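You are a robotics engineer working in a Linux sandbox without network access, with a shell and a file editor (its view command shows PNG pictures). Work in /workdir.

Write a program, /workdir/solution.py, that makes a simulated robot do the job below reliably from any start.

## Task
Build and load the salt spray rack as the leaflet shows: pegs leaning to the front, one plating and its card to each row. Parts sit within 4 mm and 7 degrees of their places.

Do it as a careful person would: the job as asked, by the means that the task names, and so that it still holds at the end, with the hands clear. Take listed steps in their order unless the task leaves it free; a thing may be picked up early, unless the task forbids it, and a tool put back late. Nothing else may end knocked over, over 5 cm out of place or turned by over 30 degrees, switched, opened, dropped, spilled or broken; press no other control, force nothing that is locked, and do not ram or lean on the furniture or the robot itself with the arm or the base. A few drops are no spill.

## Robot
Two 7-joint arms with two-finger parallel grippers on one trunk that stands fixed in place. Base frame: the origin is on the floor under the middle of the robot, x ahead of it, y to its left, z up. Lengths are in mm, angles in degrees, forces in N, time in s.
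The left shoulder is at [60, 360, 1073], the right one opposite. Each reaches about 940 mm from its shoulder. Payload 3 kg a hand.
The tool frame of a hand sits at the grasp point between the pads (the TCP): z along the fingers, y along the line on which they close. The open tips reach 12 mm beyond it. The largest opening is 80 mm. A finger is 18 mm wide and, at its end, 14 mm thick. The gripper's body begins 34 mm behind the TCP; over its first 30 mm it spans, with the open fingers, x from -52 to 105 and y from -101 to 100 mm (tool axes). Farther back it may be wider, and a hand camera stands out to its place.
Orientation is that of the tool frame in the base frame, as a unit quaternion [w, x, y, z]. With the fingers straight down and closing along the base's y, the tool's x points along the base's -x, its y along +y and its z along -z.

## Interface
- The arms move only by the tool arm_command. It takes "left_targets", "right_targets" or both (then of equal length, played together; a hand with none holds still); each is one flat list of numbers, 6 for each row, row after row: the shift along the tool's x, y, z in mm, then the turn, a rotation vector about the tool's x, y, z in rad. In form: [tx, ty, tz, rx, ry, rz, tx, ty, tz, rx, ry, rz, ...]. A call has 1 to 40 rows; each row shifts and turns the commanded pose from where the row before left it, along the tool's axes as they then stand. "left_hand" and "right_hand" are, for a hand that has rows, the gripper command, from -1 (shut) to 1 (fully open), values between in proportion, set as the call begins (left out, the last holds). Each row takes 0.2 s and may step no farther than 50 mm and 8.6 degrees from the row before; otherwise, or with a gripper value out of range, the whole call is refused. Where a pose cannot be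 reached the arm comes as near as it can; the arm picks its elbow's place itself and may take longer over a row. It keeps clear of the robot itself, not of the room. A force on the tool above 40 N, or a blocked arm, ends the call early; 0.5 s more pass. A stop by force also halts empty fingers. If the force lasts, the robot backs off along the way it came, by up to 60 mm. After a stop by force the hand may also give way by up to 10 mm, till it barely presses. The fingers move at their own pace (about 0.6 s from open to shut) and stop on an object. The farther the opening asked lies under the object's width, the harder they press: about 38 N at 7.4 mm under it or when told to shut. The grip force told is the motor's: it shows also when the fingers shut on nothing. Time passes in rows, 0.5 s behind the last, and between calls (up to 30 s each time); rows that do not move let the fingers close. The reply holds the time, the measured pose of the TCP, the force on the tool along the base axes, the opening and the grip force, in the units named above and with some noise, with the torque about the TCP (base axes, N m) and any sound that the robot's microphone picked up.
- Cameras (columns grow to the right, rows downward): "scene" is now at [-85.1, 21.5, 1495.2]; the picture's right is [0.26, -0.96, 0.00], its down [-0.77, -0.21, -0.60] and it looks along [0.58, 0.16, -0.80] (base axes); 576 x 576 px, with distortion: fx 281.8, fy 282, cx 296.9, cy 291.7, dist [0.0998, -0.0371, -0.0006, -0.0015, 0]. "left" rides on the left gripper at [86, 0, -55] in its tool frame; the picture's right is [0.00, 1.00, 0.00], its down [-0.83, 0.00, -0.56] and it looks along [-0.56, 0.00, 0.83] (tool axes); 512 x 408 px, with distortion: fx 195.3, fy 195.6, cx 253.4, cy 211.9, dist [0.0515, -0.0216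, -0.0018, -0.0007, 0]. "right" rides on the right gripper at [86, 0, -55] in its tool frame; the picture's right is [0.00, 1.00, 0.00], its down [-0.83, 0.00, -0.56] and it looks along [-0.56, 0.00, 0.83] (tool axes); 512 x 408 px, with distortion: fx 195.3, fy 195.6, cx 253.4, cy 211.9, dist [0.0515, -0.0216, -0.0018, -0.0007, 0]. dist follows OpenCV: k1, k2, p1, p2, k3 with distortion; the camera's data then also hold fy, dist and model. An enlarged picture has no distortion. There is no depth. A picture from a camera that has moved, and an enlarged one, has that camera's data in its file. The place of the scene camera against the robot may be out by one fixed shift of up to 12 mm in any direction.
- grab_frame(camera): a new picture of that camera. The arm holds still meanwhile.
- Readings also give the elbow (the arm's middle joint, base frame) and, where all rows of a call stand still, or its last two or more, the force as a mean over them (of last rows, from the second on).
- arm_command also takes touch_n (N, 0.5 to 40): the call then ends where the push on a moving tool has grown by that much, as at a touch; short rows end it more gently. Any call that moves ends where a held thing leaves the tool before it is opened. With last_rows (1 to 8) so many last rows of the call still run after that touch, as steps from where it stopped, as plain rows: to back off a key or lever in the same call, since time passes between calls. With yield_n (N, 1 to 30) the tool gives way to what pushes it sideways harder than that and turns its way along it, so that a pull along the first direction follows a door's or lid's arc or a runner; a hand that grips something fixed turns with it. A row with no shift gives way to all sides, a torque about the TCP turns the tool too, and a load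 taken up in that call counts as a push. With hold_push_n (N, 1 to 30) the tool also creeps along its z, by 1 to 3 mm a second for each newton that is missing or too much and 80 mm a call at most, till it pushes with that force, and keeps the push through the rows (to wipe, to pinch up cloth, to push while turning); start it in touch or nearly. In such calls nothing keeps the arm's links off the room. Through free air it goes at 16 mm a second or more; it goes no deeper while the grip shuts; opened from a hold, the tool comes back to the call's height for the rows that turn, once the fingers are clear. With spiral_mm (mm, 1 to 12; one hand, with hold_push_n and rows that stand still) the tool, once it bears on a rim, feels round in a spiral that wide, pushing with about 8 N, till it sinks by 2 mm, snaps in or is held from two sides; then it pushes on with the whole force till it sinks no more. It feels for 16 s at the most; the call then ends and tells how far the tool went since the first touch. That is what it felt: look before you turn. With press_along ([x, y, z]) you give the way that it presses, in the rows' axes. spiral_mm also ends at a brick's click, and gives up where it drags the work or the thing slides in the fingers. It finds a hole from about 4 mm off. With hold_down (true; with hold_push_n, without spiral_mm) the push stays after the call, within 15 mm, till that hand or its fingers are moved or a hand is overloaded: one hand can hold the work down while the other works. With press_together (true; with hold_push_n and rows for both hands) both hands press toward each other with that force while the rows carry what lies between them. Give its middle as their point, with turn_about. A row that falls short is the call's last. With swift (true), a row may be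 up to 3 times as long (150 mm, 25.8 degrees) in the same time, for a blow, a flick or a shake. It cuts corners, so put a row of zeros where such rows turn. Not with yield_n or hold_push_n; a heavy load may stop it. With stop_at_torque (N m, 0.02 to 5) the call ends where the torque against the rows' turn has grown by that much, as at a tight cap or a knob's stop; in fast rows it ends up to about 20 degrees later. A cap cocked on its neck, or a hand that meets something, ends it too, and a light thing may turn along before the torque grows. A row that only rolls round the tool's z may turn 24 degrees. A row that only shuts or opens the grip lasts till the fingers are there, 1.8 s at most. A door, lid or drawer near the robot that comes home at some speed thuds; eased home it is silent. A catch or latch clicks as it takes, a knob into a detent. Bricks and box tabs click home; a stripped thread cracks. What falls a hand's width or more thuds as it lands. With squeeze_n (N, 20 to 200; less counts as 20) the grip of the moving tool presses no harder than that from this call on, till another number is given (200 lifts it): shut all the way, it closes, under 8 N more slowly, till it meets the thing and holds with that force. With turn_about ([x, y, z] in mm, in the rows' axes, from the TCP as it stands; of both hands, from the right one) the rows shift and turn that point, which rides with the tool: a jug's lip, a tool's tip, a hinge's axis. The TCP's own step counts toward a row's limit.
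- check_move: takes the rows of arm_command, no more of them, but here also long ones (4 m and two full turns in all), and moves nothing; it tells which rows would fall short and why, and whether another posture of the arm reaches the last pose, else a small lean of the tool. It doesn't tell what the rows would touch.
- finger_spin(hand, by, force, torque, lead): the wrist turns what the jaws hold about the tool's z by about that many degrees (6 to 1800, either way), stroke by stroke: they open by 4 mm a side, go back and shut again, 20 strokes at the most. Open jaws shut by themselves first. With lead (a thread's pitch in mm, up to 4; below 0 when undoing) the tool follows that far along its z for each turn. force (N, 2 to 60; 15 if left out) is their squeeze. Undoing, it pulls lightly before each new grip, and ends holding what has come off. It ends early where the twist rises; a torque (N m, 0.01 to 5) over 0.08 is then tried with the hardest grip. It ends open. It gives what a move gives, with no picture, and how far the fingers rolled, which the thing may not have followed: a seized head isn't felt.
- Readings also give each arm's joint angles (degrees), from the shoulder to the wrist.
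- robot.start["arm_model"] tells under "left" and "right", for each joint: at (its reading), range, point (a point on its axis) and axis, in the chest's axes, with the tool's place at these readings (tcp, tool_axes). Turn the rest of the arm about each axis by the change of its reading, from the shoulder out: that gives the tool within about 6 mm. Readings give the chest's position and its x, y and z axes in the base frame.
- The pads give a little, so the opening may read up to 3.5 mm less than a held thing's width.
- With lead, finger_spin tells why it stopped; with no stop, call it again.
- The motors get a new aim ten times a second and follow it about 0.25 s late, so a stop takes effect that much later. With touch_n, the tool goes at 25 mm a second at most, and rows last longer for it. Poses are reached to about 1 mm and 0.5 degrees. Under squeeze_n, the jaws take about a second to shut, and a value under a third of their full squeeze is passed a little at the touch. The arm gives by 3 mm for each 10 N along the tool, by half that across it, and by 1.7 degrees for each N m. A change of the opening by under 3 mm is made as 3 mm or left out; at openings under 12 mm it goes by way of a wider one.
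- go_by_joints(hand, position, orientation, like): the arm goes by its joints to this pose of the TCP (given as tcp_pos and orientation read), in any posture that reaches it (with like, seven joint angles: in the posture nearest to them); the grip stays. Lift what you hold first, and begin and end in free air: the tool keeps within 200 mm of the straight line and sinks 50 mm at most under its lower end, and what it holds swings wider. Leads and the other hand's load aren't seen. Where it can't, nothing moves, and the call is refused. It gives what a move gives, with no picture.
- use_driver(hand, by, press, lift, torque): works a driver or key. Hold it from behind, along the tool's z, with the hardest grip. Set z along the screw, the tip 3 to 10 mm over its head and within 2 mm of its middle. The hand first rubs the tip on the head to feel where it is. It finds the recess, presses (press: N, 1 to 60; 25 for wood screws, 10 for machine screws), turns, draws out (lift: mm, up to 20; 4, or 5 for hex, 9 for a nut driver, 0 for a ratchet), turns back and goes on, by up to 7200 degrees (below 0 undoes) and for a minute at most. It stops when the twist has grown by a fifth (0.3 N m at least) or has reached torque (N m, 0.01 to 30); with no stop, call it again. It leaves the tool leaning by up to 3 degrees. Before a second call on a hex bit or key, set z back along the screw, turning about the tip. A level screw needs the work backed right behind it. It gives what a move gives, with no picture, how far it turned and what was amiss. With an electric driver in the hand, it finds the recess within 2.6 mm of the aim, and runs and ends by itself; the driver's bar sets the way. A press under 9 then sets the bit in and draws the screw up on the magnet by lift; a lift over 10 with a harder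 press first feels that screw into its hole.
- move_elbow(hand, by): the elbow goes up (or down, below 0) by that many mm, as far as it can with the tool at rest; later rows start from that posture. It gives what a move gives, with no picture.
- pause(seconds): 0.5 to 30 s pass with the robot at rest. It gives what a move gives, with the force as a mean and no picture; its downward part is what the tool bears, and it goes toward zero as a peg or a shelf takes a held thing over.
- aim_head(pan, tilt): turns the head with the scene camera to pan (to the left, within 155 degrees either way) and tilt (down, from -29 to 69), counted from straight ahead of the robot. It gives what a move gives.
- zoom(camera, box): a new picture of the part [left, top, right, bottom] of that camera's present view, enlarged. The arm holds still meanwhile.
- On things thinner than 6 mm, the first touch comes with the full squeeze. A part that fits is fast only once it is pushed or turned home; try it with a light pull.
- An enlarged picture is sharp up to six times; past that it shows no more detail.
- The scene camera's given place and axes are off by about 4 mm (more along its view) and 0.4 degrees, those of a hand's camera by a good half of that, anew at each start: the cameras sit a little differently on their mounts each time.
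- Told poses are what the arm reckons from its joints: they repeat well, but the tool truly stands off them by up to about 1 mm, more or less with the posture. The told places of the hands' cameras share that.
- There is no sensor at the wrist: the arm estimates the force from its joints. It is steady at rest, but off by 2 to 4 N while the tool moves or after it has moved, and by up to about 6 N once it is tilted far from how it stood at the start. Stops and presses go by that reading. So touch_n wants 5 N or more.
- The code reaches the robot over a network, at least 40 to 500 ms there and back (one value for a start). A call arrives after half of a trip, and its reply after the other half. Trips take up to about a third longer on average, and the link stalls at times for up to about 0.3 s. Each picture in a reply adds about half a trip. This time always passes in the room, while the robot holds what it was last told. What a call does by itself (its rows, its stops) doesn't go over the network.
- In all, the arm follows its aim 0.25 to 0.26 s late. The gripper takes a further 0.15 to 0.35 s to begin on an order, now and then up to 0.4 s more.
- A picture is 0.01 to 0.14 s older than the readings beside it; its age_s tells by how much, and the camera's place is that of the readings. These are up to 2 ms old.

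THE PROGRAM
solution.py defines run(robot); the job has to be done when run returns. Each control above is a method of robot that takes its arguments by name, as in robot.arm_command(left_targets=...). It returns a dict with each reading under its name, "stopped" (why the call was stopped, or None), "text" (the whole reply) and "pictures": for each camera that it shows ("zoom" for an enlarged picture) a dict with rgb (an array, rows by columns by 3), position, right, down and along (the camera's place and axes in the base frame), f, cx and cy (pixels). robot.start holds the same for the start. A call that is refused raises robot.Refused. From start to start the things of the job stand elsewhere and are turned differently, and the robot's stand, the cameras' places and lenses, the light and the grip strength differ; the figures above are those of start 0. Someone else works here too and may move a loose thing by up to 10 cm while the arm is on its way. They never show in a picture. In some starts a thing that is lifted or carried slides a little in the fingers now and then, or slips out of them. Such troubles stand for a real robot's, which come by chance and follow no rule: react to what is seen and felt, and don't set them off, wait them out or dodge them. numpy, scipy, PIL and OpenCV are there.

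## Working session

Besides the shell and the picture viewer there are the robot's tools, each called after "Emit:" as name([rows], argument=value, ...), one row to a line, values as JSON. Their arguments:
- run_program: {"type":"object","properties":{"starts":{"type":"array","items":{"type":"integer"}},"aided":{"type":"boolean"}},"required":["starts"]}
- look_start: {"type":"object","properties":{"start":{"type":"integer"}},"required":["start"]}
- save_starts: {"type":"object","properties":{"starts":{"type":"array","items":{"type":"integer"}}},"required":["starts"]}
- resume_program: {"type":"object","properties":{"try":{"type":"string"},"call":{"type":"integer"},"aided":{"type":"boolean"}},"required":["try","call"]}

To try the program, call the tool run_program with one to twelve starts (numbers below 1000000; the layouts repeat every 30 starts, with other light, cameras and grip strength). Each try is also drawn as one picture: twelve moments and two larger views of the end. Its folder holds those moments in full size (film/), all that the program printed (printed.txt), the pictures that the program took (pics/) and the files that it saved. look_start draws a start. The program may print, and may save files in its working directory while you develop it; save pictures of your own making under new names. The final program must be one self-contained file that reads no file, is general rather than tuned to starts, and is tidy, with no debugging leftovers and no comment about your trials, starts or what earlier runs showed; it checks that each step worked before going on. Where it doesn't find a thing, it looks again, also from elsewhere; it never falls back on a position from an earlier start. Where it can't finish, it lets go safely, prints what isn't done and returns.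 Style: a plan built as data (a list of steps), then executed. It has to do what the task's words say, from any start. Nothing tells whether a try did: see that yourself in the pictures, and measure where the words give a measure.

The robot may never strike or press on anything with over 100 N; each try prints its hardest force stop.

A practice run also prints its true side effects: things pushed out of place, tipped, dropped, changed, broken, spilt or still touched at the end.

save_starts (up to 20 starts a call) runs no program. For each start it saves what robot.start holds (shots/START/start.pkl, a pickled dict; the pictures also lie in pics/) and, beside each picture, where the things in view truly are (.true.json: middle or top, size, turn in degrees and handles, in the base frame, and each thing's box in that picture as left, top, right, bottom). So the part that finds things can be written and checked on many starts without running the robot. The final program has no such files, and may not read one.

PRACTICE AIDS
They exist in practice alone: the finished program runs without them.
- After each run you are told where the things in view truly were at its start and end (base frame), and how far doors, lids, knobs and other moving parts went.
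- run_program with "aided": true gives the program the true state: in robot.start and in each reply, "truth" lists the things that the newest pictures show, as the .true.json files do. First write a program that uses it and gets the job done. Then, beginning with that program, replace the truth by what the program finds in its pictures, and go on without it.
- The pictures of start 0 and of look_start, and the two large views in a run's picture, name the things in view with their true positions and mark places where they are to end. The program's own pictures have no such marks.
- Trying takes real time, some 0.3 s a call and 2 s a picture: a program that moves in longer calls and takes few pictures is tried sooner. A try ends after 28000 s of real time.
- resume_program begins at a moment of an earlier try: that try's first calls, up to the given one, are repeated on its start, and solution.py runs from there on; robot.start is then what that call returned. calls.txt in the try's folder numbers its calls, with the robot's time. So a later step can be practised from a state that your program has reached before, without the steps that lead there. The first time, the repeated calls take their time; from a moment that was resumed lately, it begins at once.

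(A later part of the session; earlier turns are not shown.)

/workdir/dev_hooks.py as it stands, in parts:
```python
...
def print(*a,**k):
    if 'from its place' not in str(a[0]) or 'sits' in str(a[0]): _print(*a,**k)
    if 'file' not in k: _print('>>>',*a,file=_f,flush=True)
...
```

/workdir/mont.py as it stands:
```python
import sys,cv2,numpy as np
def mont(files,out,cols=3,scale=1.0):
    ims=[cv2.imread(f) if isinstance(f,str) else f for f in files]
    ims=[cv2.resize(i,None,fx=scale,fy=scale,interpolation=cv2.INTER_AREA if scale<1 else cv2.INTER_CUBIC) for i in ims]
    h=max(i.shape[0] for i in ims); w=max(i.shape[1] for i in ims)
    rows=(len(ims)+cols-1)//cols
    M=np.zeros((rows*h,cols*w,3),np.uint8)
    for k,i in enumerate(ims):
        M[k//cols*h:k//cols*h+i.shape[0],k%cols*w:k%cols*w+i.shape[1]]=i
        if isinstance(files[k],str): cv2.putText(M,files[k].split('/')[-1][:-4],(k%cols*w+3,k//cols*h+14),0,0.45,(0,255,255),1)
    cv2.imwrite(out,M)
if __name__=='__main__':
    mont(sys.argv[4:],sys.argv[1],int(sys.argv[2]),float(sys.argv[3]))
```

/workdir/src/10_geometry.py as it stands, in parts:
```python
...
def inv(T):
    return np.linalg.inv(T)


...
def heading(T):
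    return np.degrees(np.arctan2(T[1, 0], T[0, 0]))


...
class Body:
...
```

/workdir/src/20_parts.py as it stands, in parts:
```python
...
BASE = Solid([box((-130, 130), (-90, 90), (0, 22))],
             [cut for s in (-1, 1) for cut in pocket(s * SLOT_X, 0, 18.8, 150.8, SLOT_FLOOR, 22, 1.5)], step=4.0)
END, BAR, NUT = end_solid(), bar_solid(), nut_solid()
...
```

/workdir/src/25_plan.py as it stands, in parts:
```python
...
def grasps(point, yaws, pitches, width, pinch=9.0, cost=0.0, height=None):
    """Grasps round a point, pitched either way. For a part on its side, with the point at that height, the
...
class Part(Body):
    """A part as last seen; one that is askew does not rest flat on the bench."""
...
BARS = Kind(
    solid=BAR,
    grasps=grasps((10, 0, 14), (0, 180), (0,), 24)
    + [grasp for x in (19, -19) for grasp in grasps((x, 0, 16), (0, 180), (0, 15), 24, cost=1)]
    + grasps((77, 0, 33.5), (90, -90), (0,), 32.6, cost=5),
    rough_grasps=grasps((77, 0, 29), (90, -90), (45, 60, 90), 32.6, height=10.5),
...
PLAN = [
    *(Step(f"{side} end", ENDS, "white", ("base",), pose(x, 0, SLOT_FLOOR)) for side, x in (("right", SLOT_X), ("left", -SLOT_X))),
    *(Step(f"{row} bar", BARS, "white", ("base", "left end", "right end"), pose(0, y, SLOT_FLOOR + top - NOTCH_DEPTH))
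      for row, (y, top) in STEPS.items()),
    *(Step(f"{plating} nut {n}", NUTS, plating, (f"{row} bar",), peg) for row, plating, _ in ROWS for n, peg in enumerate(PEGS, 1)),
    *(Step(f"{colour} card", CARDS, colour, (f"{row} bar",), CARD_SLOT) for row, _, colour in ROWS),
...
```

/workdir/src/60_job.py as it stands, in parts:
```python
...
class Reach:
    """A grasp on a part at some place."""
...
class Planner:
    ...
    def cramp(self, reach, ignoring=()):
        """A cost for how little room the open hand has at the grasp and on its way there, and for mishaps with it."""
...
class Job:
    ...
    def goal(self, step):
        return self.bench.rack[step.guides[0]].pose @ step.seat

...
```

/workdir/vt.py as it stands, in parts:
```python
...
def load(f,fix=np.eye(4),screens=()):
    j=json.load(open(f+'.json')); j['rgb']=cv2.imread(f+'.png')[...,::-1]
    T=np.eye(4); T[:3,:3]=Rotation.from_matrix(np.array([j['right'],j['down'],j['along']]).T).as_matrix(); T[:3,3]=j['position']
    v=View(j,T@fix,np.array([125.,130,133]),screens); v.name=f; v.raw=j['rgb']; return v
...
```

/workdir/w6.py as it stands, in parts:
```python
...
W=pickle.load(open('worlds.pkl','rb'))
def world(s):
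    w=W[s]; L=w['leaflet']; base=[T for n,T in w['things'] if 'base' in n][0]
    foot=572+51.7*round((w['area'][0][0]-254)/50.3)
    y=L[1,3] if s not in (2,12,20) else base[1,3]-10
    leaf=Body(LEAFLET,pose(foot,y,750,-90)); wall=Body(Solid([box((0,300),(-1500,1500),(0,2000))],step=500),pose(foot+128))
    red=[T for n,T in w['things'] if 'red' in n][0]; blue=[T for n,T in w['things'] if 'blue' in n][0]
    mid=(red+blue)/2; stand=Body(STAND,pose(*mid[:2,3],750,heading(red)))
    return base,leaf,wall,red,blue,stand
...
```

```bash
cd /workdir && cat src/30_vision.py; cat dev_hooks.py drop_hooks.py off.py build.sh
```

```text
# ---------------------------------------------------------------- pictures

# Ranges of brightness, warmth (red over blue) and greenness, as logarithms against the grey of the rack's base.
COLOURS = {
    "bench": ((-1.7, -0.4), (-1.3, -0.15), (0.22, 0.8)),
    "grey": ((-0.9, 0.22), (-0.22, 0.17), (-0.1, 0.12)),
    "white": ((-0.05, 0.9), (0.05, 0.3), (-0.1, 0.14)),
    "paper": ((0.1, 0.9), (-0.15, 0.08), (-0.1, 0.1)),
    "wood": ((-1.3, 0.2), (0.45, 1.05), (-0.05, 0.22)),
    "black": ((-3.0, -0.7), (-0.3, 0.25), (-0.15, 0.15)),
    "gold": ((-1.3, 0.3), (0.7, 2.2), (0.2, 0.8)),
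    "silver": ((-0.2, 0.8), (-0.35, 0.05), (0.0, 0.2)),
    "green": ((-1.5, -0.1), (-0.45, 0.25), (0.6, 1.4)),
    "red": ((-1.6, 0.0), (0.9, 2.4), (-1.0, -0.2)),
    "blue": ((-1.4, 0.0), (-2.0, -0.7), (-0.35, 0.12)),
}


class View:
    """An undistorted picture, the pose of its camera, and the bodies of the robot that stand in its way."""

    def __init__(self, picture, camera_pose, white, screens=()):
        self.pose, self.white, self.screens = camera_pose, white, list(screens)
        self.eye = camera_pose[:3, 3]
        self.focal, self.middle = picture["f"], np.array([picture["cx"], picture["cy"]])
        self.rgb = cv2.GaussianBlur(np.asarray(picture["rgb"], np.float32), (0, 0), 0.8)
        self.likenesses = {}

    def pixels(self, points):
        local = apply(inv(self.pose), points)
        return self.middle + self.focal * local[..., :2] / np.maximum(local[..., 2:], 1e-3)

    def shows(self, points, screens=()):
        pixels = self.pixels(points)
        seen = ((pixels > 3) & (pixels < np.array(self.rgb.shape[1::-1]) - 4)).all(1)
        for body in [*self.screens, *screens]:
            if seen.any():
                seen[seen] = ~body.hides(self.eye, points[seen])
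        return seen

    def sample(self, image, pixels, border=cv2.BORDER_CONSTANT):
        return cv2.remap(image, np.clip(pixels, -9e3, 9e3).astype(np.float32), None, cv2.INTER_LINEAR, borderMode=border)

    def silhouette(self, bodies):
        mask = np.zeros(self.rgb.shape[:2], np.uint8)
        for body in bodies:
            for piece in body.solid.pieces:
                corners = apply(body.pose, piece)
                if (apply(inv(self.pose), corners)[:, 2] > 5).all():
                    cv2.fillConvexPoly(mask, cv2.convexHull(np.rint(self.pixels(corners)).astype(np.int32)), 1)
        return mask > 0

    def match(self, colour):
        """For each pixel, from 0 to 1, how well it has that colour."""
        red, green, blue = np.moveaxis(np.log((self.rgb + 4) / (self.white + 4)), -1, 0)
        features = (red + green + blue) / 3, red - blue, green - (red + blue) / 2
        inside = [np.minimum(f - low, high - f) / (0.15 * (high - low)) for f, (low, high) in zip(features, COLOURS[colour])]
        return np.clip(np.min(inside, axis=0) + 0.5, 0, 1).astype(np.float32)

    def likeness(self, colour):
        """The match for that colour, with bores, letters and other holes filled in."""
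        if colour not in self.likenesses:
            match = self.match(colour)
            self.likenesses[colour] = np.maximum(match, ndimage.binary_fill_holes(match > 0.8))
        return self.likenesses[colour]

    def colour_share(self, body, colour, screens=()):
        """The share of what shows of the body that has that colour."""
        rows, columns = (index[::len(index) // 400 + 1] for index in np.nonzero(self.silhouette([body])))
        if len(rows) == 0:
            return 0.0
        rays = unit(np.c_[np.c_[columns, rows] - self.middle, np.full(len(rows), self.focal)]) @ self.pose[:3, :3].T
        depth = body.solid.cast(apply(inv(body.pose), self.eye), rays @ body.pose[:3, :3])[0]
        seen = np.isfinite(depth) & self.shows(self.eye + rays * np.minimum(depth, 1e4)[:, None], screens)
        return self.likeness(colour)[rows, columns][seen].sum() / max(seen.sum(), 1)

    def colour_spill(self, body, colour, screens):
        """The share of a rim round the body that has that colour without a known thing being there."""
        inner = ndimage.binary_dilation(self.silhouette([body]), iterations=2)
        rim = ndimage.binary_dilation(inner, iterations=4) & ~inner
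        alike = self.silhouette([other for other in screens if other.colour == colour or other.solid is LEAFLET])
        return self.likeness(colour)[rim & ~alike].sum() / max(rim.sum(), 1)

    def flatten(self, image, xs, ys, z):
        """The picture laid onto a level plane, rows along x."""
        return self.sample(image, self.pixels(np.stack(np.broadcast_arrays(xs[:, None], ys, z), axis=-1)))


# ---------------------------------------------------------------- searching by silhouette

def stencil(body, eye, level, cell, half):
    """The body's shadow from the eye on a level plane, as weights: positive inside and negative on a rim around it."""
    mask = np.zeros((2 * half + 1,) * 2, np.uint8)
    for piece in body.solid.pieces:
        rays = apply(body.pose, piece) - eye
        shadow = (eye + rays * (level - eye[2]) / rays[:, 2:] - body.centre)[:, 1::-1] / cell + half
        cv2.fillConvexPoly(mask, cv2.convexHull(np.rint(shadow * 16).astype(np.int32)), 1, shift=4)
    rim = cv2.dilate(mask, np.ones((7, 7))) - mask
    return (mask / mask.sum() - rim / rim.sum()).astype(np.float32)


def search(view, likeness, solid, rest, area, yaws):
    """Scores and bodies for the places in the area (low and high x, y) where the solid may lie in that resting pose."""
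    resting = Body(solid, rest)
    level, extent = resting.centre[2], np.abs(resting.corners - resting.centre).max(0)
    radius, height = np.hypot(*extent[:2]), view.eye[2] - level
    cell = np.clip(radius / 30, 1, 5)
    steps = int(min(1.5 * height / extent[2], 200 / cell)) + 1
    found = []
    for x, y in itertools.product(*(np.arange(low + steps * cell, high + steps * cell, 2 * steps * cell) for low, high in area)):
        lean = np.hypot(x - view.eye[0], y - view.eye[1]) / (height - extent[2])
        half = int((radius * height / (height - extent[2]) + extent[2] * lean) / cell) + 5
        offsets = np.arange(-steps - half, steps + half + 1) * cell
        image = view.flatten(likeness, x + offsets, y + offsets, level)
        if image.sum() * cell ** 2 < radius ** 2 / 5 or image[half:-half, half:-half].max() < 0.5:
            continue
        for yaw in np.arange(*yaws, np.degrees(2 * cell / radius)):
            body = resting.moved(pose(x, y, 0, yaw) @ pose(*-resting.centre[:2]))
            scores = cv2.matchTemplate(image, stencil(body, view.eye, level, cell, half), cv2.TM_CCORR)
            for i, j in np.argwhere((scores > 0.3) & (scores == cv2.dilate(scores, np.ones((15, 15))))):
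                place = x + (i - steps) * cell, y + (j - steps) * cell
                if all(low <= v <= high for v, (low, high) in zip(place, area)):
                    found.append((scores[i, j], body.moved(pose(place[0] - x, place[1] - y))))
    return found


# ---------------------------------------------------------------- fitting edges

class Edges:
    """The edges of some bodies that one view should show: points, directions and weights."""

    def __init__(self, view, bodies, screens):
        rows = []
        for body in bodies:
            solid = body.solid
            index = solid.edges_seen_from(apply(inv(body.pose), view.eye))
            found = np.c_[apply(body.pose, solid.points[index]), solid.tangents[index] @ body.pose[:3, :3].T, solid.shares[index]]
            rows.append(found[view.shows(found[:, :3], [other for other in [*bodies, *screens] if other is not body])])
        rows = np.vstack(rows)
        rows = rows[::len(rows) // 700 + 1]
        self.view, self.points, self.tangents, self.weights = view, rows[:, :3], rows[:, 3:6], rows[:, 6]

    def place(self, move, frame):
        """Projects the moved edges, and reckons by how many pixels a twist of frame shifts each across itself."""
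        view = self.view
        points = apply(move, self.points)
        self.pixels = view.pixels(points)
        self.along = unit(view.pixels(points + 0.1 * self.tangents @ move[:3, :3].T) - self.pixels)
        self.across = self.along[:, ::-1] * [-1, 1]
        depth = apply(inv(view.pose), points)[:, 2:]
        slope = np.c_[view.focal * self.across, -(self.across * (self.pixels - view.middle)).sum(1)] / depth
        slope = slope @ view.pose[:3, :3].T @ frame[:3, :3]
        self.per_mm = np.linalg.norm(slope, axis=1)
        self.jacobian = np.c_[slope, np.cross(apply(inv(frame), points), slope)]

    def contrast(self, half):
        """The picture's slope across each edge, from half pixels on one side to as many on the other."""
        line = self.pixels[:, None] + np.arange(-half - 1, half + 2)[:, None] * self.across[:, None]
        profile = np.mean([self.view.sample(self.view.rgb, line + k * self.along[:, None], cv2.BORDER_REPLICATE)
                           for k in (-3, -1.5, 0, 1.5, 3)], axis=0)
        return np.linalg.norm(profile[:, 2:] - profile[:, :-2], axis=2) / 2

    def votes(self, twists):
        """For each twist, the weight of the edges that it brings near an edge in the picture."""
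        shifts = self.jacobian.astype(np.float32) @ twists.T.astype(np.float32)
        half, slack = int(min(3 * shifts.std(1).max(), 200)) + 3, int(0.25 * shifts.std()) + 1
        contrast = self.contrast(half)
        strength = np.maximum(contrast - 1.5, 0) / (contrast + 5)
        strength = cv2.blur(cv2.dilate(strength, np.ones((1, 2 * slack - 1))), (slack | 1, 1))
        columns = np.clip(np.rint(shifts).astype(int) + half, 0, 2 * half)
        return self.weights @ np.take_along_axis(strength, columns, 1)

    def nearest(self, within):
        """The offset in mm to the most likely edge in the picture, and how sure that edge is."""
        reach = np.maximum(2.0, within * self.per_mm)[:, None]
        half = int(np.median(reach)) + 2
        contrast, offsets = self.contrast(half), np.arange(1 - half, half)
        before, at, after = contrast[:, :-2], contrast[:, 1:-1], contrast[:, 2:]
        score = ((at >= after) & (at > before) & (at > 2.5)) * np.sqrt(np.minimum(at, 30)) * np.exp(-1.5 * (offsets / reach) ** 2)
        best = np.arange(len(score)), score.argmax(1)
        fraction = 0.5 * (before[best] - after[best]) / np.minimum(before[best] - 2 * at[best] + after[best], -1e-6)
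        return (offsets[best[1]] + np.clip(fraction, -1, 1)) / self.per_mm, (score[best] > 0) * np.minimum(at[best] / 12, 1)


@dataclass(eq=False)
class Fit:
    move: np.ndarray
    support: float


def fit(bodies, views, frame, spread, screens=()):
    """Finds the one move, of about spread (mm, degrees) in frame's axes, that lays the bodies' edges on the pictures'."""
    sigma = np.r_[spread[:3], np.radians(spread[3:])]
    guesses = np.random.default_rng(0).normal(size=(3000, 6))
    guesses[0] = 0
    x = np.zeros(6)
    for stage in (1.0, 0.45, 0.2, 0.08, -0.8, -0.5, -0.4):
        moved = frame @ twist(x)
        if stage in (1.0, 0.45, -0.8):
            anchor = moved
            edges = [Edges(view, [body.moved(moved @ inv(frame)) for body in bodies], screens) for view in views]
            edges = [e for e in edges if len(e.points) >= 8]
            if not edges:
                return Fit(np.eye(4), 0.0)
        for e in edges:
            e.place(moved @ inv(anchor), moved)
        weights = np.concatenate([e.weights for e in edges])
        if stage > 0:
            steps = guesses * sigma * stage
            score = sum(e.votes(steps) for e in edges) / weights.sum() - 0.002 * (((x + steps) / sigma) ** 2).sum(1)
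            step = steps[score.argmax()]
        else:
            offsets, sureness = np.hstack([e.nearest(-stage) for e in edges])
            per_mm = np.concatenate([e.per_mm for e in edges])
            jacobian = np.vstack([e.jacobian for e in edges]) / per_mm[:, None]
            noise, step = np.maximum(0.15, 0.5 / per_mm), np.zeros(6)
            for _ in range(6):
                misfit = (offsets - jacobian @ step) / noise
                w = weights * sureness / (1 + misfit ** 2) / (3 * noise) ** 2
                step = np.linalg.solve(jacobian.T @ (jacobian * w[:, None]) + np.diag(sigma ** -2),
                                       jacobian.T @ (w * offsets) - x / sigma ** 2)
        x = untwist(twist(x) @ twist(step))
    return Fit(frame @ twist(x) @ inv(frame), weights @ ((sureness > 0) & (np.abs(misfit) < 2.5)) / weights.sum())


def settle(body, views, shift, turn, screens=(), lift=1.0, tilt=0.3):
    """Fits a body that rests on something level."""
    return fit([body], views, pose(*body.centre), (shift, shift, lift, tilt, tilt, turn), screens)


def shortlist(sights, solid, colour, rests, yaws, known, count):
    """Up to count likely bodies that are none of the known ones, with score and view; sights are views with their areas."""
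    candidates = []
    for view, area in sights:
        taken = view.silhouette([*view.screens, *(b for b in known if b.solid is LEAFLET or b.colour == colour)])
        likeness = view.likeness(colour) * np.where(taken, np.float32(0.25), np.float32(1))
        candidates += [(score, body, view) for rest in rests for score, body in search(view, likeness, solid, rest, area, yaws)]
    listed = []
    for score, body, view in sorted(candidates, key=lambda c: -c[0]):
        rivals = [other for _, other, _ in listed if other.surrounds(body.centre, 6)]
        if len(listed) < count and len(rivals) <= len(rests) and all(gap(other.pose, body.pose)[1] > 20 for other in rivals) \
                and not any(other.solid is solid and other.surrounds(body.centre, 2) for other in known):
            listed.append((score, body, view))
    return listed


def best_apart(rated, known, count):
    """The best of the rated bodies that neither touch each other nor reach into known ones."""
    chosen = []
    for quality, body in sorted(rated, key=lambda r: -r[0]):
        if all(body.clearance(other, 0) > -4 for other in known) and all(body.clearance(other, 1) > 0 for _, other in chosen):
            chosen.append((quality, body))
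    return chosen[:count]


def detect(sights, solid, colour, rest, yaws, count=1, known=(), lift=1.0):
    """Up to count bodies in that resting pose, best first, each with a quality from 0 to 1."""
    rated = []
    for score, body, view in shortlist(sights, solid, colour, [rest], yaws, known, 2 * count + 4):
        result = settle(body, [view], max(2.5, solid.size / 70), 350 / solid.size, known, lift)
        rated.append(((score + result.support) / 2, Body(solid, result.move @ body.pose, colour)))
    return best_apart(rated, known, count)


def hunt(views, area, kind, colour, count, known):
    """Like detect, for parts that may lie any way and on other things; it takes views from different sides."""
    def rate(body, support):
        shown = [view for view in views if view.shows(body.corners, known).mean() > 0.3]
        fills = [view.colour_share(body, colour, known) - view.colour_spill(body, colour, known) for view in shown]
        return (support + sum(fills) / max(len(fills), 1.3)) / 2
    rests = [pose(z=height) @ rest for rest in kind.rests for height in (0, 45)]
    sights, rated = [(view, area) for view in views], []
    for _, body, view in shortlist(sights, kind.solid, colour, rests, (-180, 180), known, 2 * count + 8):
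        if body.corners[:, 2].min() < BENCH + 20:
            result = settle(body, views, 3.0, 400 / kind.solid.size, known, lift=1.5)
            part = Part(kind.solid, result.move @ body.pose, colour, kind)
            rated.append((rate(part, result.support) + 0.04, part))
        for spread in ((3, 3, 14, 14, 14, 8), (2, 2, 5, 8, 8, 5)):
            ray = Rotation.align_vectors([view.eye - body.centre], [(0, 0, 1)])[0].as_rotvec()
            result = fit([body], views, twist(np.r_[body.centre, ray]), spread, known)
            body = body.moved(result.move)
        if body.corners[:, 2].min() > BENCH - 4:
            rated.append((rate(body, result.support), Part(kind.solid, body.pose, colour, kind, askew=True)))
    return best_apart(rated, known, count)


def is_upside_down(card, view):
    """Whether the card's pale letter lies in its lower half."""
    face = 2 * np.sign(apply(inv(card.pose), view.eye)[1])
    letter = box(np.arange(-6, 7), (face,), np.arange(21, 35))
    upper, lower = (view.sample(view.rgb, view.pixels(apply(card.pose @ flip, letter))[None]).min(2).mean()
                    for flip in (pose(), pose(z=40, pitch=180)))
    return lower > upper


# ======== dev hooks
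import time as _t, inspect as _i, json as _j, traceback as _tb
np.set_printoptions(precision=1, suppress=True, linewidth=200)
_T0=_t.time(); _N=[0]; _LOG=[]
def _e(T): return np.r_[T[:3,3],Rotation.from_matrix(T[:3,:3]).as_euler('ZYX',degrees=True)]
def _u(T): v=untwist(T); return np.r_[v[:3],np.degrees(v[3:])]
_NAMES={id(BASE):'base',id(END):'end',id(BAR):'bar',id(NUT):'nut',id(CARD):'card',id(STAND):'stand',id(LEAFLET):'leaflet',id(TRAY):'tray'}
_f=open('log.txt','w')
def _p(*a): print(*a,file=_f,flush=True)
_print=print
def print(*a,**k):
    if 'from its place' not in str(a[0]) or 'sits' in str(a[0]): _print(*a,**k)
    if 'file' not in k: _print('>>>',*a,file=_f,flush=True)
_fit=fit
def fit(bodies,views,frame,spread,screens=()):
    r=_fit(bodies,views,frame,spread,screens)
    st=[s.function for s in _i.stack(0)[1:4]]
    if 'detect' in st or 'find_base' in st or 'hunt' in st: return r
    _N[0]+=1; v=views[-1]
    _p(f'  fit#{_N[0]}',st[2] if st[0]=='settle' else st[1] if st[0][0]=='<' else st[0],_NAMES.get(id(bodies[0].solid),'pads'),_u(inv(frame)@r.move@frame),f'sup {r.support:.2f} f {v.focal:.0f}')
    im=np.ascontiguousarray(np.clip(v.rgb[...,::-1]*1.2,0,255).astype(np.uint8))
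    try:
        for q in v.pixels(Edges(v,[b.moved(r.move) for b in bodies],screens).points): cv2.circle(im,tuple(np.round(q*16).astype(int)),12,(0,0,255),-1,cv2.LINE_AA,4)
    except Exception: pass
    cv2.imwrite(f'f{_N[0]:03d}.jpg',im,[cv2.IMWRITE_JPEG_QUALITY,80])
    return r
_detect=detect
def detect(views,solid,colour,*a,**k):
    t=_t.time(); r=_detect(views,solid,colour,*a,**k)
    _p('  detect',_NAMES.get(id(solid)),colour,len(views),[f'{q:.2f}{_e(b.pose)}' for q,b in r],f'{_t.time()-t:.1f}s'); return r
_follow=Arm.follow
def follow(self,poses,opening=None,**o):
    try: return _follow(self,poses,opening,**o)
    finally:
        r=self.reading; s=self.side; st=[x.function for x in _i.stack(0)[1:4]]
        _p(f"{r['time']:.0f}s",s[0],'/'.join(st[::-1]),len(poses),self.pose[:3,3],'err',_u(inv(poses[-1])@self.pose),'w',r[s+'_width'],r[s+'_gripper_force'],'F',r[s+'_contact_force'],'q',np.round(r[s+'_joint angles']).astype(int).tolist(),(r['stopped'] or '')[:110],*[f'{k}={r[k]}' for k in r if 'sound' in k or 'hear' in k])
Arm.follow=follow
_cs=View.colour_share
def cs(self,body,colour,screens=()):
    r=_cs(self,body,colour,screens)
    if _i.stack(0)[1].function in('confirm','measure'): _p('  colour',colour,f'{r:.2f}')
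    return r
View.colour_share=cs
import pickle as _pk
_TRUTH=[None]
def _dump(o):
    class P(_pk.Pickler):
        def persistent_id(self,x):
            if isinstance(x,(Solid,Kind)):
                for k,v in globals().items():
                    if v is x: return k
        def reducer_override(self,x):
            if isinstance(x,(Solid,Body,View)): return dict,((('_class',type(x).__name__),*((k,v.astype(np.float16) if k=='rgb' else {} if k=='likenesses' else v) for k,v in x.__dict__.items())),)
            return NotImplemented
    with open(f'h{_N[0]:03d}.pkl','wb') as f: P(f).dump(o)
_hunt=hunt
def hunt(views,area,kind,colour,count,known):
    t=_t.time(); r=_hunt(views,area,kind,colour,count,known); _N[0]+=1
    _p(f'  hunt#{_N[0]}',_NAMES.get(id(kind.solid)),colour,[f'{q:.2f}{"A" if b.askew else ""}{np.r_[b.centre,_e(b.pose)[3:]]}' for q,b in r],f'{_t.time()-t:.1f}s')
    word={'white':'bar' if kind is BARS else 'end'}.get(colour,colour)
    tr=[(x['centre'],x['yaw'],x['tilt']) for x in _TRUTH[0] or [] if word in x['name'] and not any(np.linalg.norm(k.centre-x['centre'])<6 for k in known)]
    if tr: _p('    truth',tr)
    ims=[]
    for v in views:
        im=np.ascontiguousarray(np.clip(v.rgb[...,::-1]*1.2,0,255).astype(np.uint8))
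        for q,b in r:
            for u in v.pixels(Edges(v,[b],known).points): cv2.circle(im,tuple(np.round(u*16).astype(int)),9,(0,0,255),-1,cv2.LINE_AA,4)
        ims.append(im)
    cv2.imwrite(f'f{_N[0]:03d}.jpg',np.hstack(ims),[cv2.IMWRITE_JPEG_QUALITY,85]); _dump((views,area,kind,colour,count,known,tr))
    return r
def _timed(cls,name,show):
    old=getattr(cls,name)
    def new(self,*a):
        t=_t.time(); r=old(self,*a); _p('  ',name,show(r) if r is not None else None,f'{_t.time()-t:.1f}s'); return r
    setattr(cls,name,new)
_R=lambda r:f'{_e(r.tool)} tilt {tilt(r.tool):.0f} w {r.grasp.width:.1f} cramp {r.cramp:.1f}'
_timed(Planner,'to_seat',lambda r:f'{r[0].side} {_R(r[1])} -> {_R(r[2])}'); _timed(Planner,'to_take',lambda r:f'{r[0].side} {_R(r[1])}')
_timed(Planner,'to_bench',_R); _timed(Planner,'stand_shift',_e)
_cheap=cheapest
def cheapest(o,e,c):
    r=_cheap(o,e,c)
    if c>1: _p('   costs',np.array([x[0] for x in r[:5]]))
    return r
def _wrap(name):
    old=getattr(Arm,name)
    def new(self,*a):
        r0=self.reading; old(self,*a); r=self.reading; s=self.side
        if r is not r0: _p(f"{r['time']:.0f}s",s[0],name,self.pose[:3,3],'elbow',r0[s+'_elbow'],r[s+'_elbow'],'q',np.round(r[s+'_joint angles']).astype(int).tolist(),(r['stopped'] or '')[:110])
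    setattr(Arm,name,new)
_wrap('raise_elbow'); _wrap('unwind')
_can=Arm.can_reach
def can(self,stations):
    reply=self.robot.check_move(**self.rows(self.pose,self.through(stations,step=300,turn=45)))
    ok=not any("would fall short" in key for key in reply)
    if not ok: _p('  check_move',self.side,reply['text'][:300].replace('\n',' '))
    return ok
Arm.can_reach=can
_run=run
def run(robot):
    if 'truth' in robot.start:
        z=robot.zoom
        class W:
            def __getattr__(s,k): return getattr(R0,k)
            def zoom(s,**k):
                r=z(**k); _TRUTH[0]=r.get('truth',_TRUTH[0]); return r
        R0=robot; robot=W()
    try: _run(robot)
    except Exception: _p(_tb.format_exc()); _print(_tb.format_exc()[-300:])
    _print('real %.0f s'%(_t.time()-_T0))

# ======== practice drops
_PROB={id(END):.5,id(BAR):.4,id(NUT):.2,id(CARD):.5}; _RNG=[None]; _LAST=[None]
_go=Arm.go
def go(self,stations):
    if _RNG[0] is None: _RNG[0]=np.random.default_rng(int(self.robot.start['left_tcp_pos'][0]*10))
    g=_RNG[0]; st=[x.function for x in _i.stack(0)[1:3]]
    if self.part and st[0]=='take':
        _LAST[0]=None
        if not getattr(Arm,'_done',{}).get((id(self.part.solid),self.part.colour,len(_J[0].bench.rack))) and g.random()<_PROB[id(self.part.solid)]:
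            Arm._done={**getattr(Arm,'_done',{}),(id(self.part.solid),self.part.colour,len(_J[0].bench.rack)):1}
            if g.random()<.6:
                _go(self,stations); big=self.part.solid.size>100
                T=self.pose@pose(pitch=g.uniform(-1,1)*(8 if big else 25),roll=g.choice([-1,1])*g.uniform(8,14))
                if self.part.solid is END and (T@self.hold@pose(z=50))[0,3]<(T@self.hold)[0,3]: T=self.pose@inv(inv(self.pose)@T)
                self.part=None; self.follow(self.through([pose(z=10)@T])); self.grip(self.opening+25); _p('   DROP lift')
                raise Setback('practice drop')
            _LAST[0]=g.uniform(.15,.8)
    if self.part and st[0]=='travel' and _LAST[0]:
        P=self.through(stations,step=20); k=max(1,int(len(P)*_LAST[0])); _LAST[0]=None
        self.follow(P[:k]); self.part=None; self.follow(P[k:k+4] or [self.pose],self.opening+25); _p('   DROP carry')
        raise Setback('practice drop')
    _go(self,stations)
Arm.go=go
_J=[None]; _ji=Job.__init__
def ji(self,r): _ji(self,r); _J[0]=self
Job.__init__=ji
# offline planner check on modelled layouts
import sys,time,pickle
__name__='x'
exec(open('w6.py').read())
exec(''.join(open(f).read() for f in sorted(glob.glob('src/[456]*.py'))))
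class Fake:
    Refused=KeyError
    def __init__(s,n): s.start=pickle.load(open(f'shots/{n}/start.pkl','rb'))
Arm.can_reach=lambda s,st:True
Bench.call_on=lambda s,a:None
for s in map(int,sys.argv[1:]):
    base,leaf,wall,red,blue,stand=world(s); j=Job(Fake(s)); b=j.bench
    b.fixtures=dict(leaflet=leaf,wall=wall,stand=stand); b.rack['base']=Body(BASE,base); b.area=W[s]['area']; b.bare=lambda p:np.full(len(np.atleast_2d(p)),50.)
    nuts=[T for n,T in W[s]['things'] if 'nut' in n]; gold=[T for n,T in W[s]['things'] if 'gold' in n]; sil=[T for n,T in W[s]['things'] if 'silver' in n]
    c=np.mean([T[:3,3] for T in nuts],0); yaw=heading(nuts[0])+90; T=pose(*c[:2],750,yaw)@pose(18.75,0); b.fixtures['tray']=Body(TRAY,T,'white')
    for n,P in W[s]['things']:
        if 'end' in n: b.loose.append(Part(END,P@pose(yaw=0),'white',ENDS))
        if 'bar' in n: b.loose.append(Part(BAR,P,'white',BARS))
        if 'nut' in n: b.loose.append(Part(NUT,P,n.split()[0],NUTS))
    for x,y in ((75,50),(75,-50),(-25,0),(-75,0)): b.loose.append(Part(NUT,T@pose(x,y,3,30),'black',NUTS))
    for col,x in (('red',-50),('green',0),('blue',50)): b.loose.append(Part(CARD,stand.pose@pose(x,0,5),col,CARDS))
    out=[]; t0=time.time(); _c=cheapest; last=[0]
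    def cheapest(o,e,c):
        r=_c(o,e,c)
        if c>1: last[0]=r[0][0]
        return r
    for step in PLAN:
        parts=[p for p in b.loose if p.kind is step.kind and p.colour==step.colour]; note=''
        if step.kind is CARDS:
            group=[stand]+[p for p in b.loose if p.kind is CARDS]; j.stand_home=stand.pose if j.stand_home is None else j.stand_home
            m=j.planner.stand_shift(parts[0],group,j.stand_home)
            if m is not None:
                for g in group: g.pose=m@g.pose
                note='S%.0f,%.0f,%.0f'%(*(stand.pose-j.stand_home)[:2,3],heading(stand.pose)-heading(j.stand_home))
        ch=j.planner.to_seat(parts,j.goal(step))
        if ch:
            a,tk,put=ch; b.loose.remove(tk.part); out.append(f'{a.side[0]}{last[0]:.0f}'+('L' if tk.grasp.width>32 else '')+(f't{tilt(tk.tool):.0f}' if tilt(tk.tool)>20 else '')+note)
        else: b.loose.remove(parts[0]); out.append(f'X{last[0]:.0f}'+note)
        b.rack[step.name]=Part(step.kind.solid,j.goal(step),step.colour,step.kind)
    cheapest=_c
    print(s,*out,'%.0fs'%(time.time()-t0),flush=True)
#!/bin/bash
cd /workdir
if [ "$1" = final ]; then cat src/*.py > solution.py; else cat src/*.py dev_hooks.py > solution.py; fi
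python3 -m py_compile solution.py && wc -l solution.py
```

```bash
cd /workdir && cat w6.py && ./build.sh && python3 off.py 9 15 18 28 8 && python3 mont.py /tmp/m.png 2 1 shots/9/pics/*scene.png shots/15/pics/*scene.png shots/18/pics/*scene.png shots/28/pics/*scene.png
```

```text
exec(open('vt.py').read())
W=pickle.load(open('worlds.pkl','rb'))
def world(s):
    w=W[s]; L=w['leaflet']; base=[T for n,T in w['things'] if 'base' in n][0]
    foot=572+51.7*round((w['area'][0][0]-254)/50.3)
    y=L[1,3] if s not in (2,12,20) else base[1,3]-10
    leaf=Body(LEAFLET,pose(foot,y,750,-90)); wall=Body(Solid([box((0,300),(-1500,1500),(0,2000))],step=500),pose(foot+128))
    red=[T for n,T in w['things'] if 'red' in n][0]; blue=[T for n,T in w['things'] if 'blue' in n][0]
    mid=(red+blue)/2; stand=Body(STAND,pose(*mid[:2,3],750,heading(red)))
    return base,leaf,wall,red,blue,stand
if __name__=='__main__':
  top=Body(Solid([box((100,1500),(-1500,1500),(-60,0))],step=500),pose(z=750))
  for s in range(30):
    base,leaf,wall,red,blue,stand=world(s)
    def room(tool,w,obs): 
        h=Body(hand_solid(round(w+7)),tool); return min(h.clearance(o,30) for o in obs)
    bar=base@PLAN[4].seat
    rb=max(room(bar@g.pose,24,[leaf]) for g in BARS.grasps)
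    out=[]
    for skews,w in (((0,),24),((10,-10),24),((20,-20),24),((30,-30),23),((40,-40),21),((90,),4)):
        best=max((room(red@pose(0,0,39,yaw+sk)@DOWN@pose(pitch=p),w,[leaf,wall])-abs(p)*1e-3,p) for sk in skews for yaw in (90,-90) for p in (0,15,-15,30,-30,45,-45,60,-60) if top.clearance(Body(hand_solid(31),red@pose(0,0,39,yaw+sk)@DOWN@pose(pitch=p)),30)>15)
        out.append('%4.0f/%-3d'%best)
    print('%2d'%s,'bar %3.0f'%rb,' red rel',(red[:2,3]-leaf.pose[:2,3]+[0,212]).round(),'%4.0f'%(heading(red)+90),*out)
1618 solution.py
9 r7 l30 l7 l8 X237 l8 l7 l8 l8 l7 r9 r9 r8 r10 r9 r8 r9 r11 l14 r11 10s
15 r8 l15 l7 l8 X74 l7 l7 l8 l8 l7 l8 l8 l8 l8 l10 r9 r9 l11 l10 l11 9s
18 r7 l9 l8 l9 X126 l8 l8 l9 r9 l9 l9 r9 r8 l9 l8 l8 r8 r12 r11 r11 9s
28 l7 r10 l7 l8 X47 l8 l7 l8 l8 l7 l8 l8 l8 l9 l9 l9 l8 r15 l12S-24,-12,18 r16 11s
8 r7 r14t30 l10 l14L l39L l8 l7 l8 l8 l7 l9 l9 l8 r10 r9 r9 r9 r12 l13S-0,-0,18 r16t30 10s
```

View /tmp/m.png

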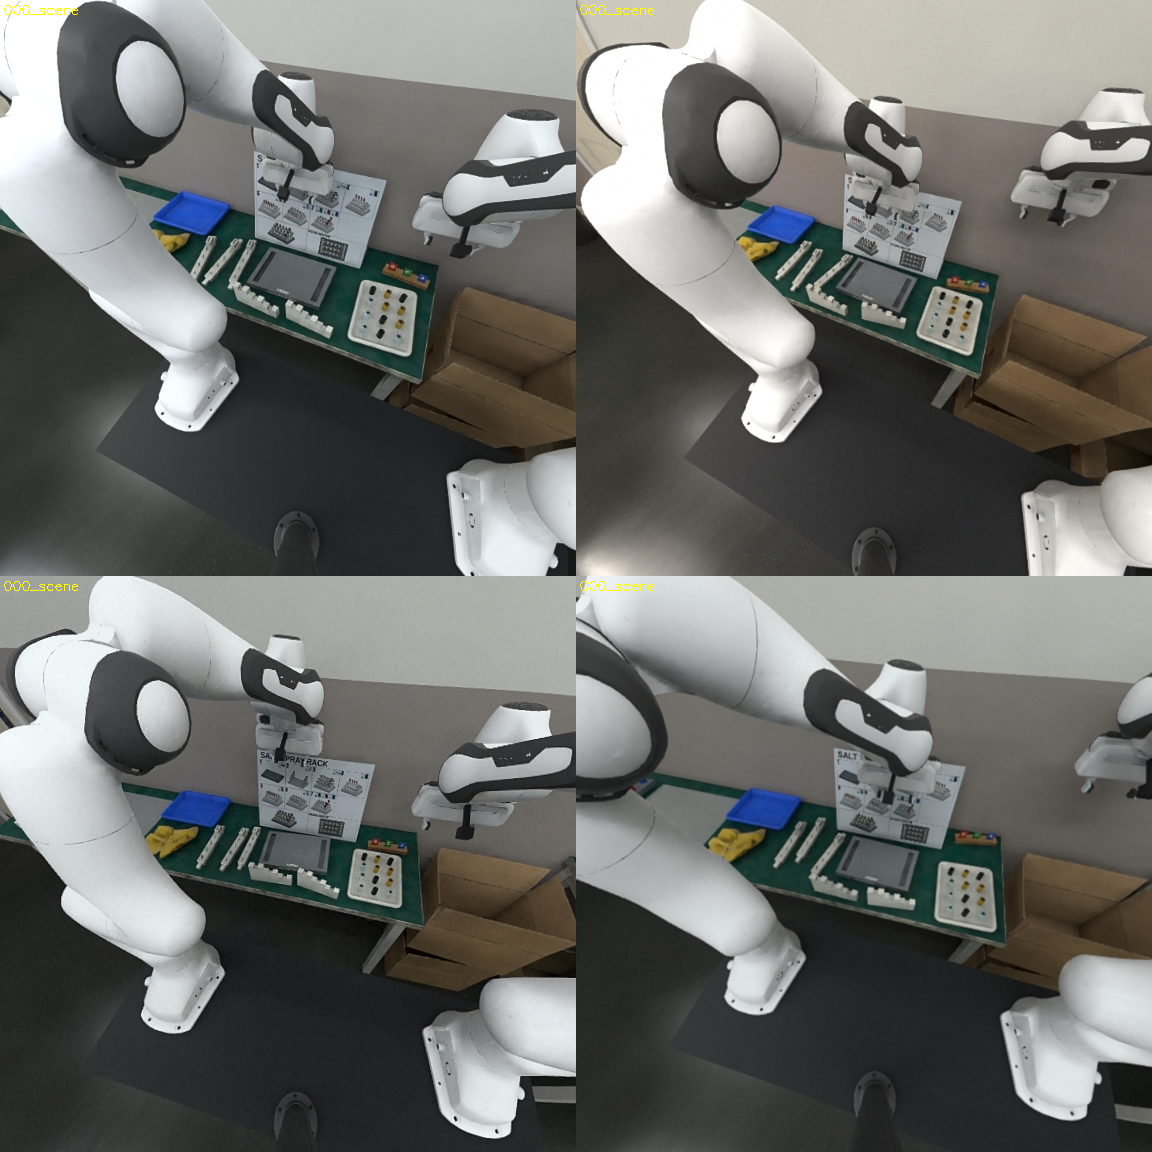

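```bash
cd /workdir && cat > off2.py <<'EOF'
import sys,time,pickle
__name__='x'
exec(open('w6.py').read())
exec(''.join(open(f).read() for f in sorted(glob.glob('src/[456]*.py'))))
class Fake:
    Refused=KeyError
    def __init__(s,n): s.start=pickle.load(open(f'shots/{n}/start.pkl','rb'))
for s in range(30):
    base,leaf,wall,red,blue,stand=world(s); j=Job(Fake(s)); b=j.bench
    b.fixtures=dict(leaflet=leaf,wall=wall,stand=stand); b.rack['base']=Body(BASE,base)
    for st in PLAN[:4]: b.rack[st.name]=Part(st.kind.solid,j.goal(st),st.colour,st.kind)
    bars=[Part(BAR,P,'white',BARS) for n,P in W[s]['things'] if 'bar' in n]
    p=min(bars,key=lambda p:np.linalg.norm(p.centre-base[:3,3])); rel=inv(base)@p.pose
    out=[]
    for x in (-85,-70,-55,-38,-19,0,19,38,55,70,85):
        best=min((j.planner.cramp(Reach(p.pose,g,p))+j.planner.cramp(Reach(j.goal(PLAN[4]),g)),i) for i,g in enumerate(grasps((x,0,16),(0,180),(0,15),24)))
        out.append('%4.0f'%best[0])
    L=min(j.planner.cramp(Reach(p.pose,g,p))+j.planner.cramp(Reach(j.goal(PLAN[4]),g)) for g in BARS.grasps[-2:])
    print('%2d'%s,'%5.0f %4.0f %4.0f |'%(*rel[:2,3],heading(rel)),*out,'| L %3.0f'%L,flush=True)
EOF
python3 off2.py; grep -n "bar" shots/9/pics/*scene.true.json | head -5; python3 -c "
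import json,glob
for t in json.load(open(glob.glob('shots/9/pics/*scene.true.json')[0])): 
    if 'bar' in t['name']: print(t)
"
```

```text
 0  -194  -27   87 |    6    1    5   20   20   76  275  275  300  318  338 | L   1
 1  -190  -24   84 |    5    1    5   20   45   80  275  275  305  316  344 | L   1
 2  -243  -62   88 |    5    1    1    1    1    1    1    1    1    1    5 | L   1
 3  -193  -51   89 |    5    1    1    3   18   22   79  275  275  275  325 | L   1
 4  -210  -13   89 |    5    5    7   20   71   72  125  101   94   93  104 | L   1
 5  -199  -20   85 |    5    1    6   20   43  109  223  271  260  286  330 | L   2
 6  -213  -15   86 |    5    2    3    6    8   32   91   96   92   92  122 | L 164
 7  -246  -64   94 |    6    5    5    5    4    4    4    3    3    3    5 | L   1
 8  -189  -11   85 |    5    5   13   40   89  233  275  304  302  329  235 | L  27
 9  -191   -9   97 |   10   27   73   97  229  275  266  236  214  187   14 | L 237
10  -214    2   88 |    7    3    6    8   27   71   61   56   54   59   36 | L 155
11  -250  -34   85 |    5    1    1    1    1    1    1    1    1    1    5 | L   1
12  -241  -35   95 |    5    1    1    1    1    1    1    1    1    1    5 | L   1
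13  -189  -52   94 |    5    1    1    5   37   61  111  275  275  282  267 | L   1
14  -185  -60   97 |    5    1    1    6   26   80  109  275  275  263  242 | L   1
15  -186  -19   80 |    5    1    5   20   68   80  275  275  307  326  335 | L 128
16  -230   -3   85 |    5    1    1    1    1    1    1    1    1    2    7 | L   4
17  -237  -65   87 |    6    1    1    1    1    1    1    1    1    1    5 | L   1
18  -189   -3   86 |    6    7   25   52  118  275  275  302  327  303  131 | L 159
19  -129 -191   -1 |    5    3    3    3    3    3    3    3    3    3    5 | L   1
20  -180  -38  101 |    5    2    7   76   88  179  275  275  280  247  217 | L   7
21  -195  -12   93 |    6    7   20   63  118  275  253  241  229  219  117 | L   2
22  -238  -15   93 |    5    1    1    1    1    1    1    1    1    1    6 | L  42
23  -209  -32   88 |    5    3    6   11   24   75   94  151  154  136  149 | L  46
24  -199  -11   96 |   10   20   20   89  193  232  174  151  129  116   38 | L   5
25  -238  -17   84 |    6    1    1    1    1    1    1    1    1    1    5 | L   1
26  -191  -57   93 |    5    3    3    6   21   34   81  272  273  267  257 | L   1
27  -209    2   85 |    7    3    6   26   66  131  145  143  143  161  105 | L   4
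28  -189  -18   82 |    5    1    5   20   40   98  275  275  300  344  359 | L 165
29  -208  -15   81 |    5    1    3    5   20   85  122  202  211  218  271 | L   1
1:{"time_s": 0.0, "things": [{"name": "grey rack base", "centre": [443.0, 269.0, 761.0], "size": [260.0, 180.0, 22.0], "yaw": -90.0, "tilt": 0, "foot_top_z": [750.0, 772.0], "box": [246, 247, 336, 311]}, {"name": "stepped rack end", "centre": [291.0, 327.0, 790.0], "size": [18.0, 150.0, 80.0], "yaw": -5.0, "tilt": 0, "foot_top_z": [750.0, 830.0], "box": [233, 281, 280, 318]}, {"name": "stepped rack end", "centre": [289.0, 149.0, 790.0], "size": [18.0, 150.0, 80.0], "yaw": -6.0, "tilt": 0, "foot_top_z": [750.0, 830.0], "box": [285, 300, 333, 338]}, {"name": "peg bar", "centre": [434.0, 460.0, 768.0], "size": [236.0, 24.0, 36.0], "yaw": 7.0, "tilt": 0, "foot_top_z": [750.0, 786.0], "box": [228, 239, 257, 290]}, {"name": "silver test nut", "centre": [383.0, -7.0, 768.0], "size": [20.0, 17.0, 30.0], "yaw": -86.0, "tilt": 0, "foot_top_z": [753.0, 783.0], "box": [363, 310, 371, 320]}, {"name": "silver test nut", "centre": [333.0, -10.0, 768.0], "size": [20.0, 17.0, 30.0], "yaw": -86.0, "tilt": 0, "foot_top_z": [753.0, 783.0], "box": [360, 324, 368, 334]}, {"name": "silver test nut", "centre": [339.0, -106.0, 768.0], "size": [20.0, 17.0, 30.0], "yaw": -86.0, "tilt": 0, "foot_top_z": [753.0, 783.0], "box": [392, 333, 403, 344]}, {"name": "silver test nut", "centre": [433.0, -4.0, 768.0], "size": [20.0, 17.0, 30.0], "yaw": -86.0, "tilt": 0, "foot_top_z": [753.0, 783.0], "box": [366, 297, 374, 308]}, {"name": "blue lot card", "centre": [583.0, -138.0, 775.0], "size": [24.0, 4.0, 40.0], "yaw": -98.0, "tilt": 0, "foot_top_z": [755.0, 795.0], "box": [417, 274, 428, 283]}, {"name": "peg bar", "centre": [417.0, 529.0, 768.0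], "size": [236.0, 24.0, 36.0], "yaw": -3.0, "tilt": 0, "foot_top_z": [750.0, 786.0], "box": [202, 238, 243, 285]}, {"name": "gold test nut", "centre": [439.0, -99.0, 768.0], "size": [20.0, 17.0, 30.0], "yaw": -86.0, "tilt": 0, "foot_top_z": [753.0, 783.0], "box": [397, 306, 406, 316]}, {"name": "gold test nut", "centre": [389.0, -103.0, 768.0], "size": [20.0, 17.0, 30.0], "yaw": -86.0, "tilt": 0, "foot_top_z": [753.0, 783.0], "box": [395, 320, 404, 329]}, {"name": "gold test nut", "centre": [486.0, -48.0, 768.0], "size": [20.0, 17.0, 30.0], "yaw": -86.0, "tilt": 0, "foot_top_z": [753.0, 783.0], "box": [383, 289, 392, 299]}, {"name": "gold test nut", "centre": [436.0, -52.0, 768.0], "size": [20.0, 17.0, 30.0], "yaw": -86.0, "tilt": 0, "foot_top_z": [753.0, 783.0], "box": [381, 302, 390, 312]}, {"name": "red lot card", "centre": [598.0, -39.0, 775.0], "size": [24.0, 4.0, 40.0], "yaw": -98.0, "tilt": 0, "foot_top_z": [755.0, 795.0], "box": [388, 262, 398, 271]}, {"name": "peg bar", "centre": [395.0, 600.0, 768.0], "size": [236.0, 24.0, 36.0], "yaw": 12.0, "tilt": 0, "foot_top_z": [750.0, 786.0], "box": [190, 236, 218, 281]}]}Traceback (most recent call last):
  File "<string>", line 4, in <module>
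    if 'bar' in t['name']: print(t)
                ~^^^^^^^^
TypeError: string indices must be integers, not 'str'
```

```bash
cd /workdir && python3 - <<'EOF'
s=open('src/25_plan.py').read()
s=s.replace("""    + [grasp for x in (19, -19) for grasp in grasps((x, 0, 16), (0, 180), (0, 15), 24, cost=1)]
""","""    + [grasp for x in (19, -19, -45, -70, -84) for grasp in grasps((x, 0, 16), (0, 180), (0, 15), 24, cost=abs(x) / 15)]
""")
open('src/25_plan.py','w').write(s)
EOF
./build.sh && python3 off.py 1 5 8 9 18 24
```

```text
1618 solution.py
1 l7 l11 l8 l11 l12 l8 l8 l9 l12 l9 l9 l9 l9 l9 l8 l8 l9 r19t30S-12,-24,0 l15S-35,-12,18 r14 14s
5 r7 r12 l8 l14L l19L l7 l7 l8 l8 l7 l9 l8 l8 r9 r9 r9 l9 r12S-0,-24,0 l13S-35,-12,18 r11 15s
8 r7 r14t30 l10 l14L l26 l8 l7 l8 l8 l7 l9 l9 l8 r10 r9 r9 r9 r12 l13S-0,-0,18 r16t30 10s
9 r7 l30 l7 l8 l30 l8 l7 l8 l8 l7 r9 r9 r8 r10 r9 r8 r9 r11 l14 r11 9s
18 r7 l9 l8 l9 l18 l8 l8 l9 r9 l9 l9 r9 r8 l9 l8 l8 r8 r12 r11 r11 9s
24 l7 l9 l7 l8 l18L l7 l7 l8 r9 l8 l8 l8 l8 l8 l8 l8 l8 r13 r11 r14 8s
```

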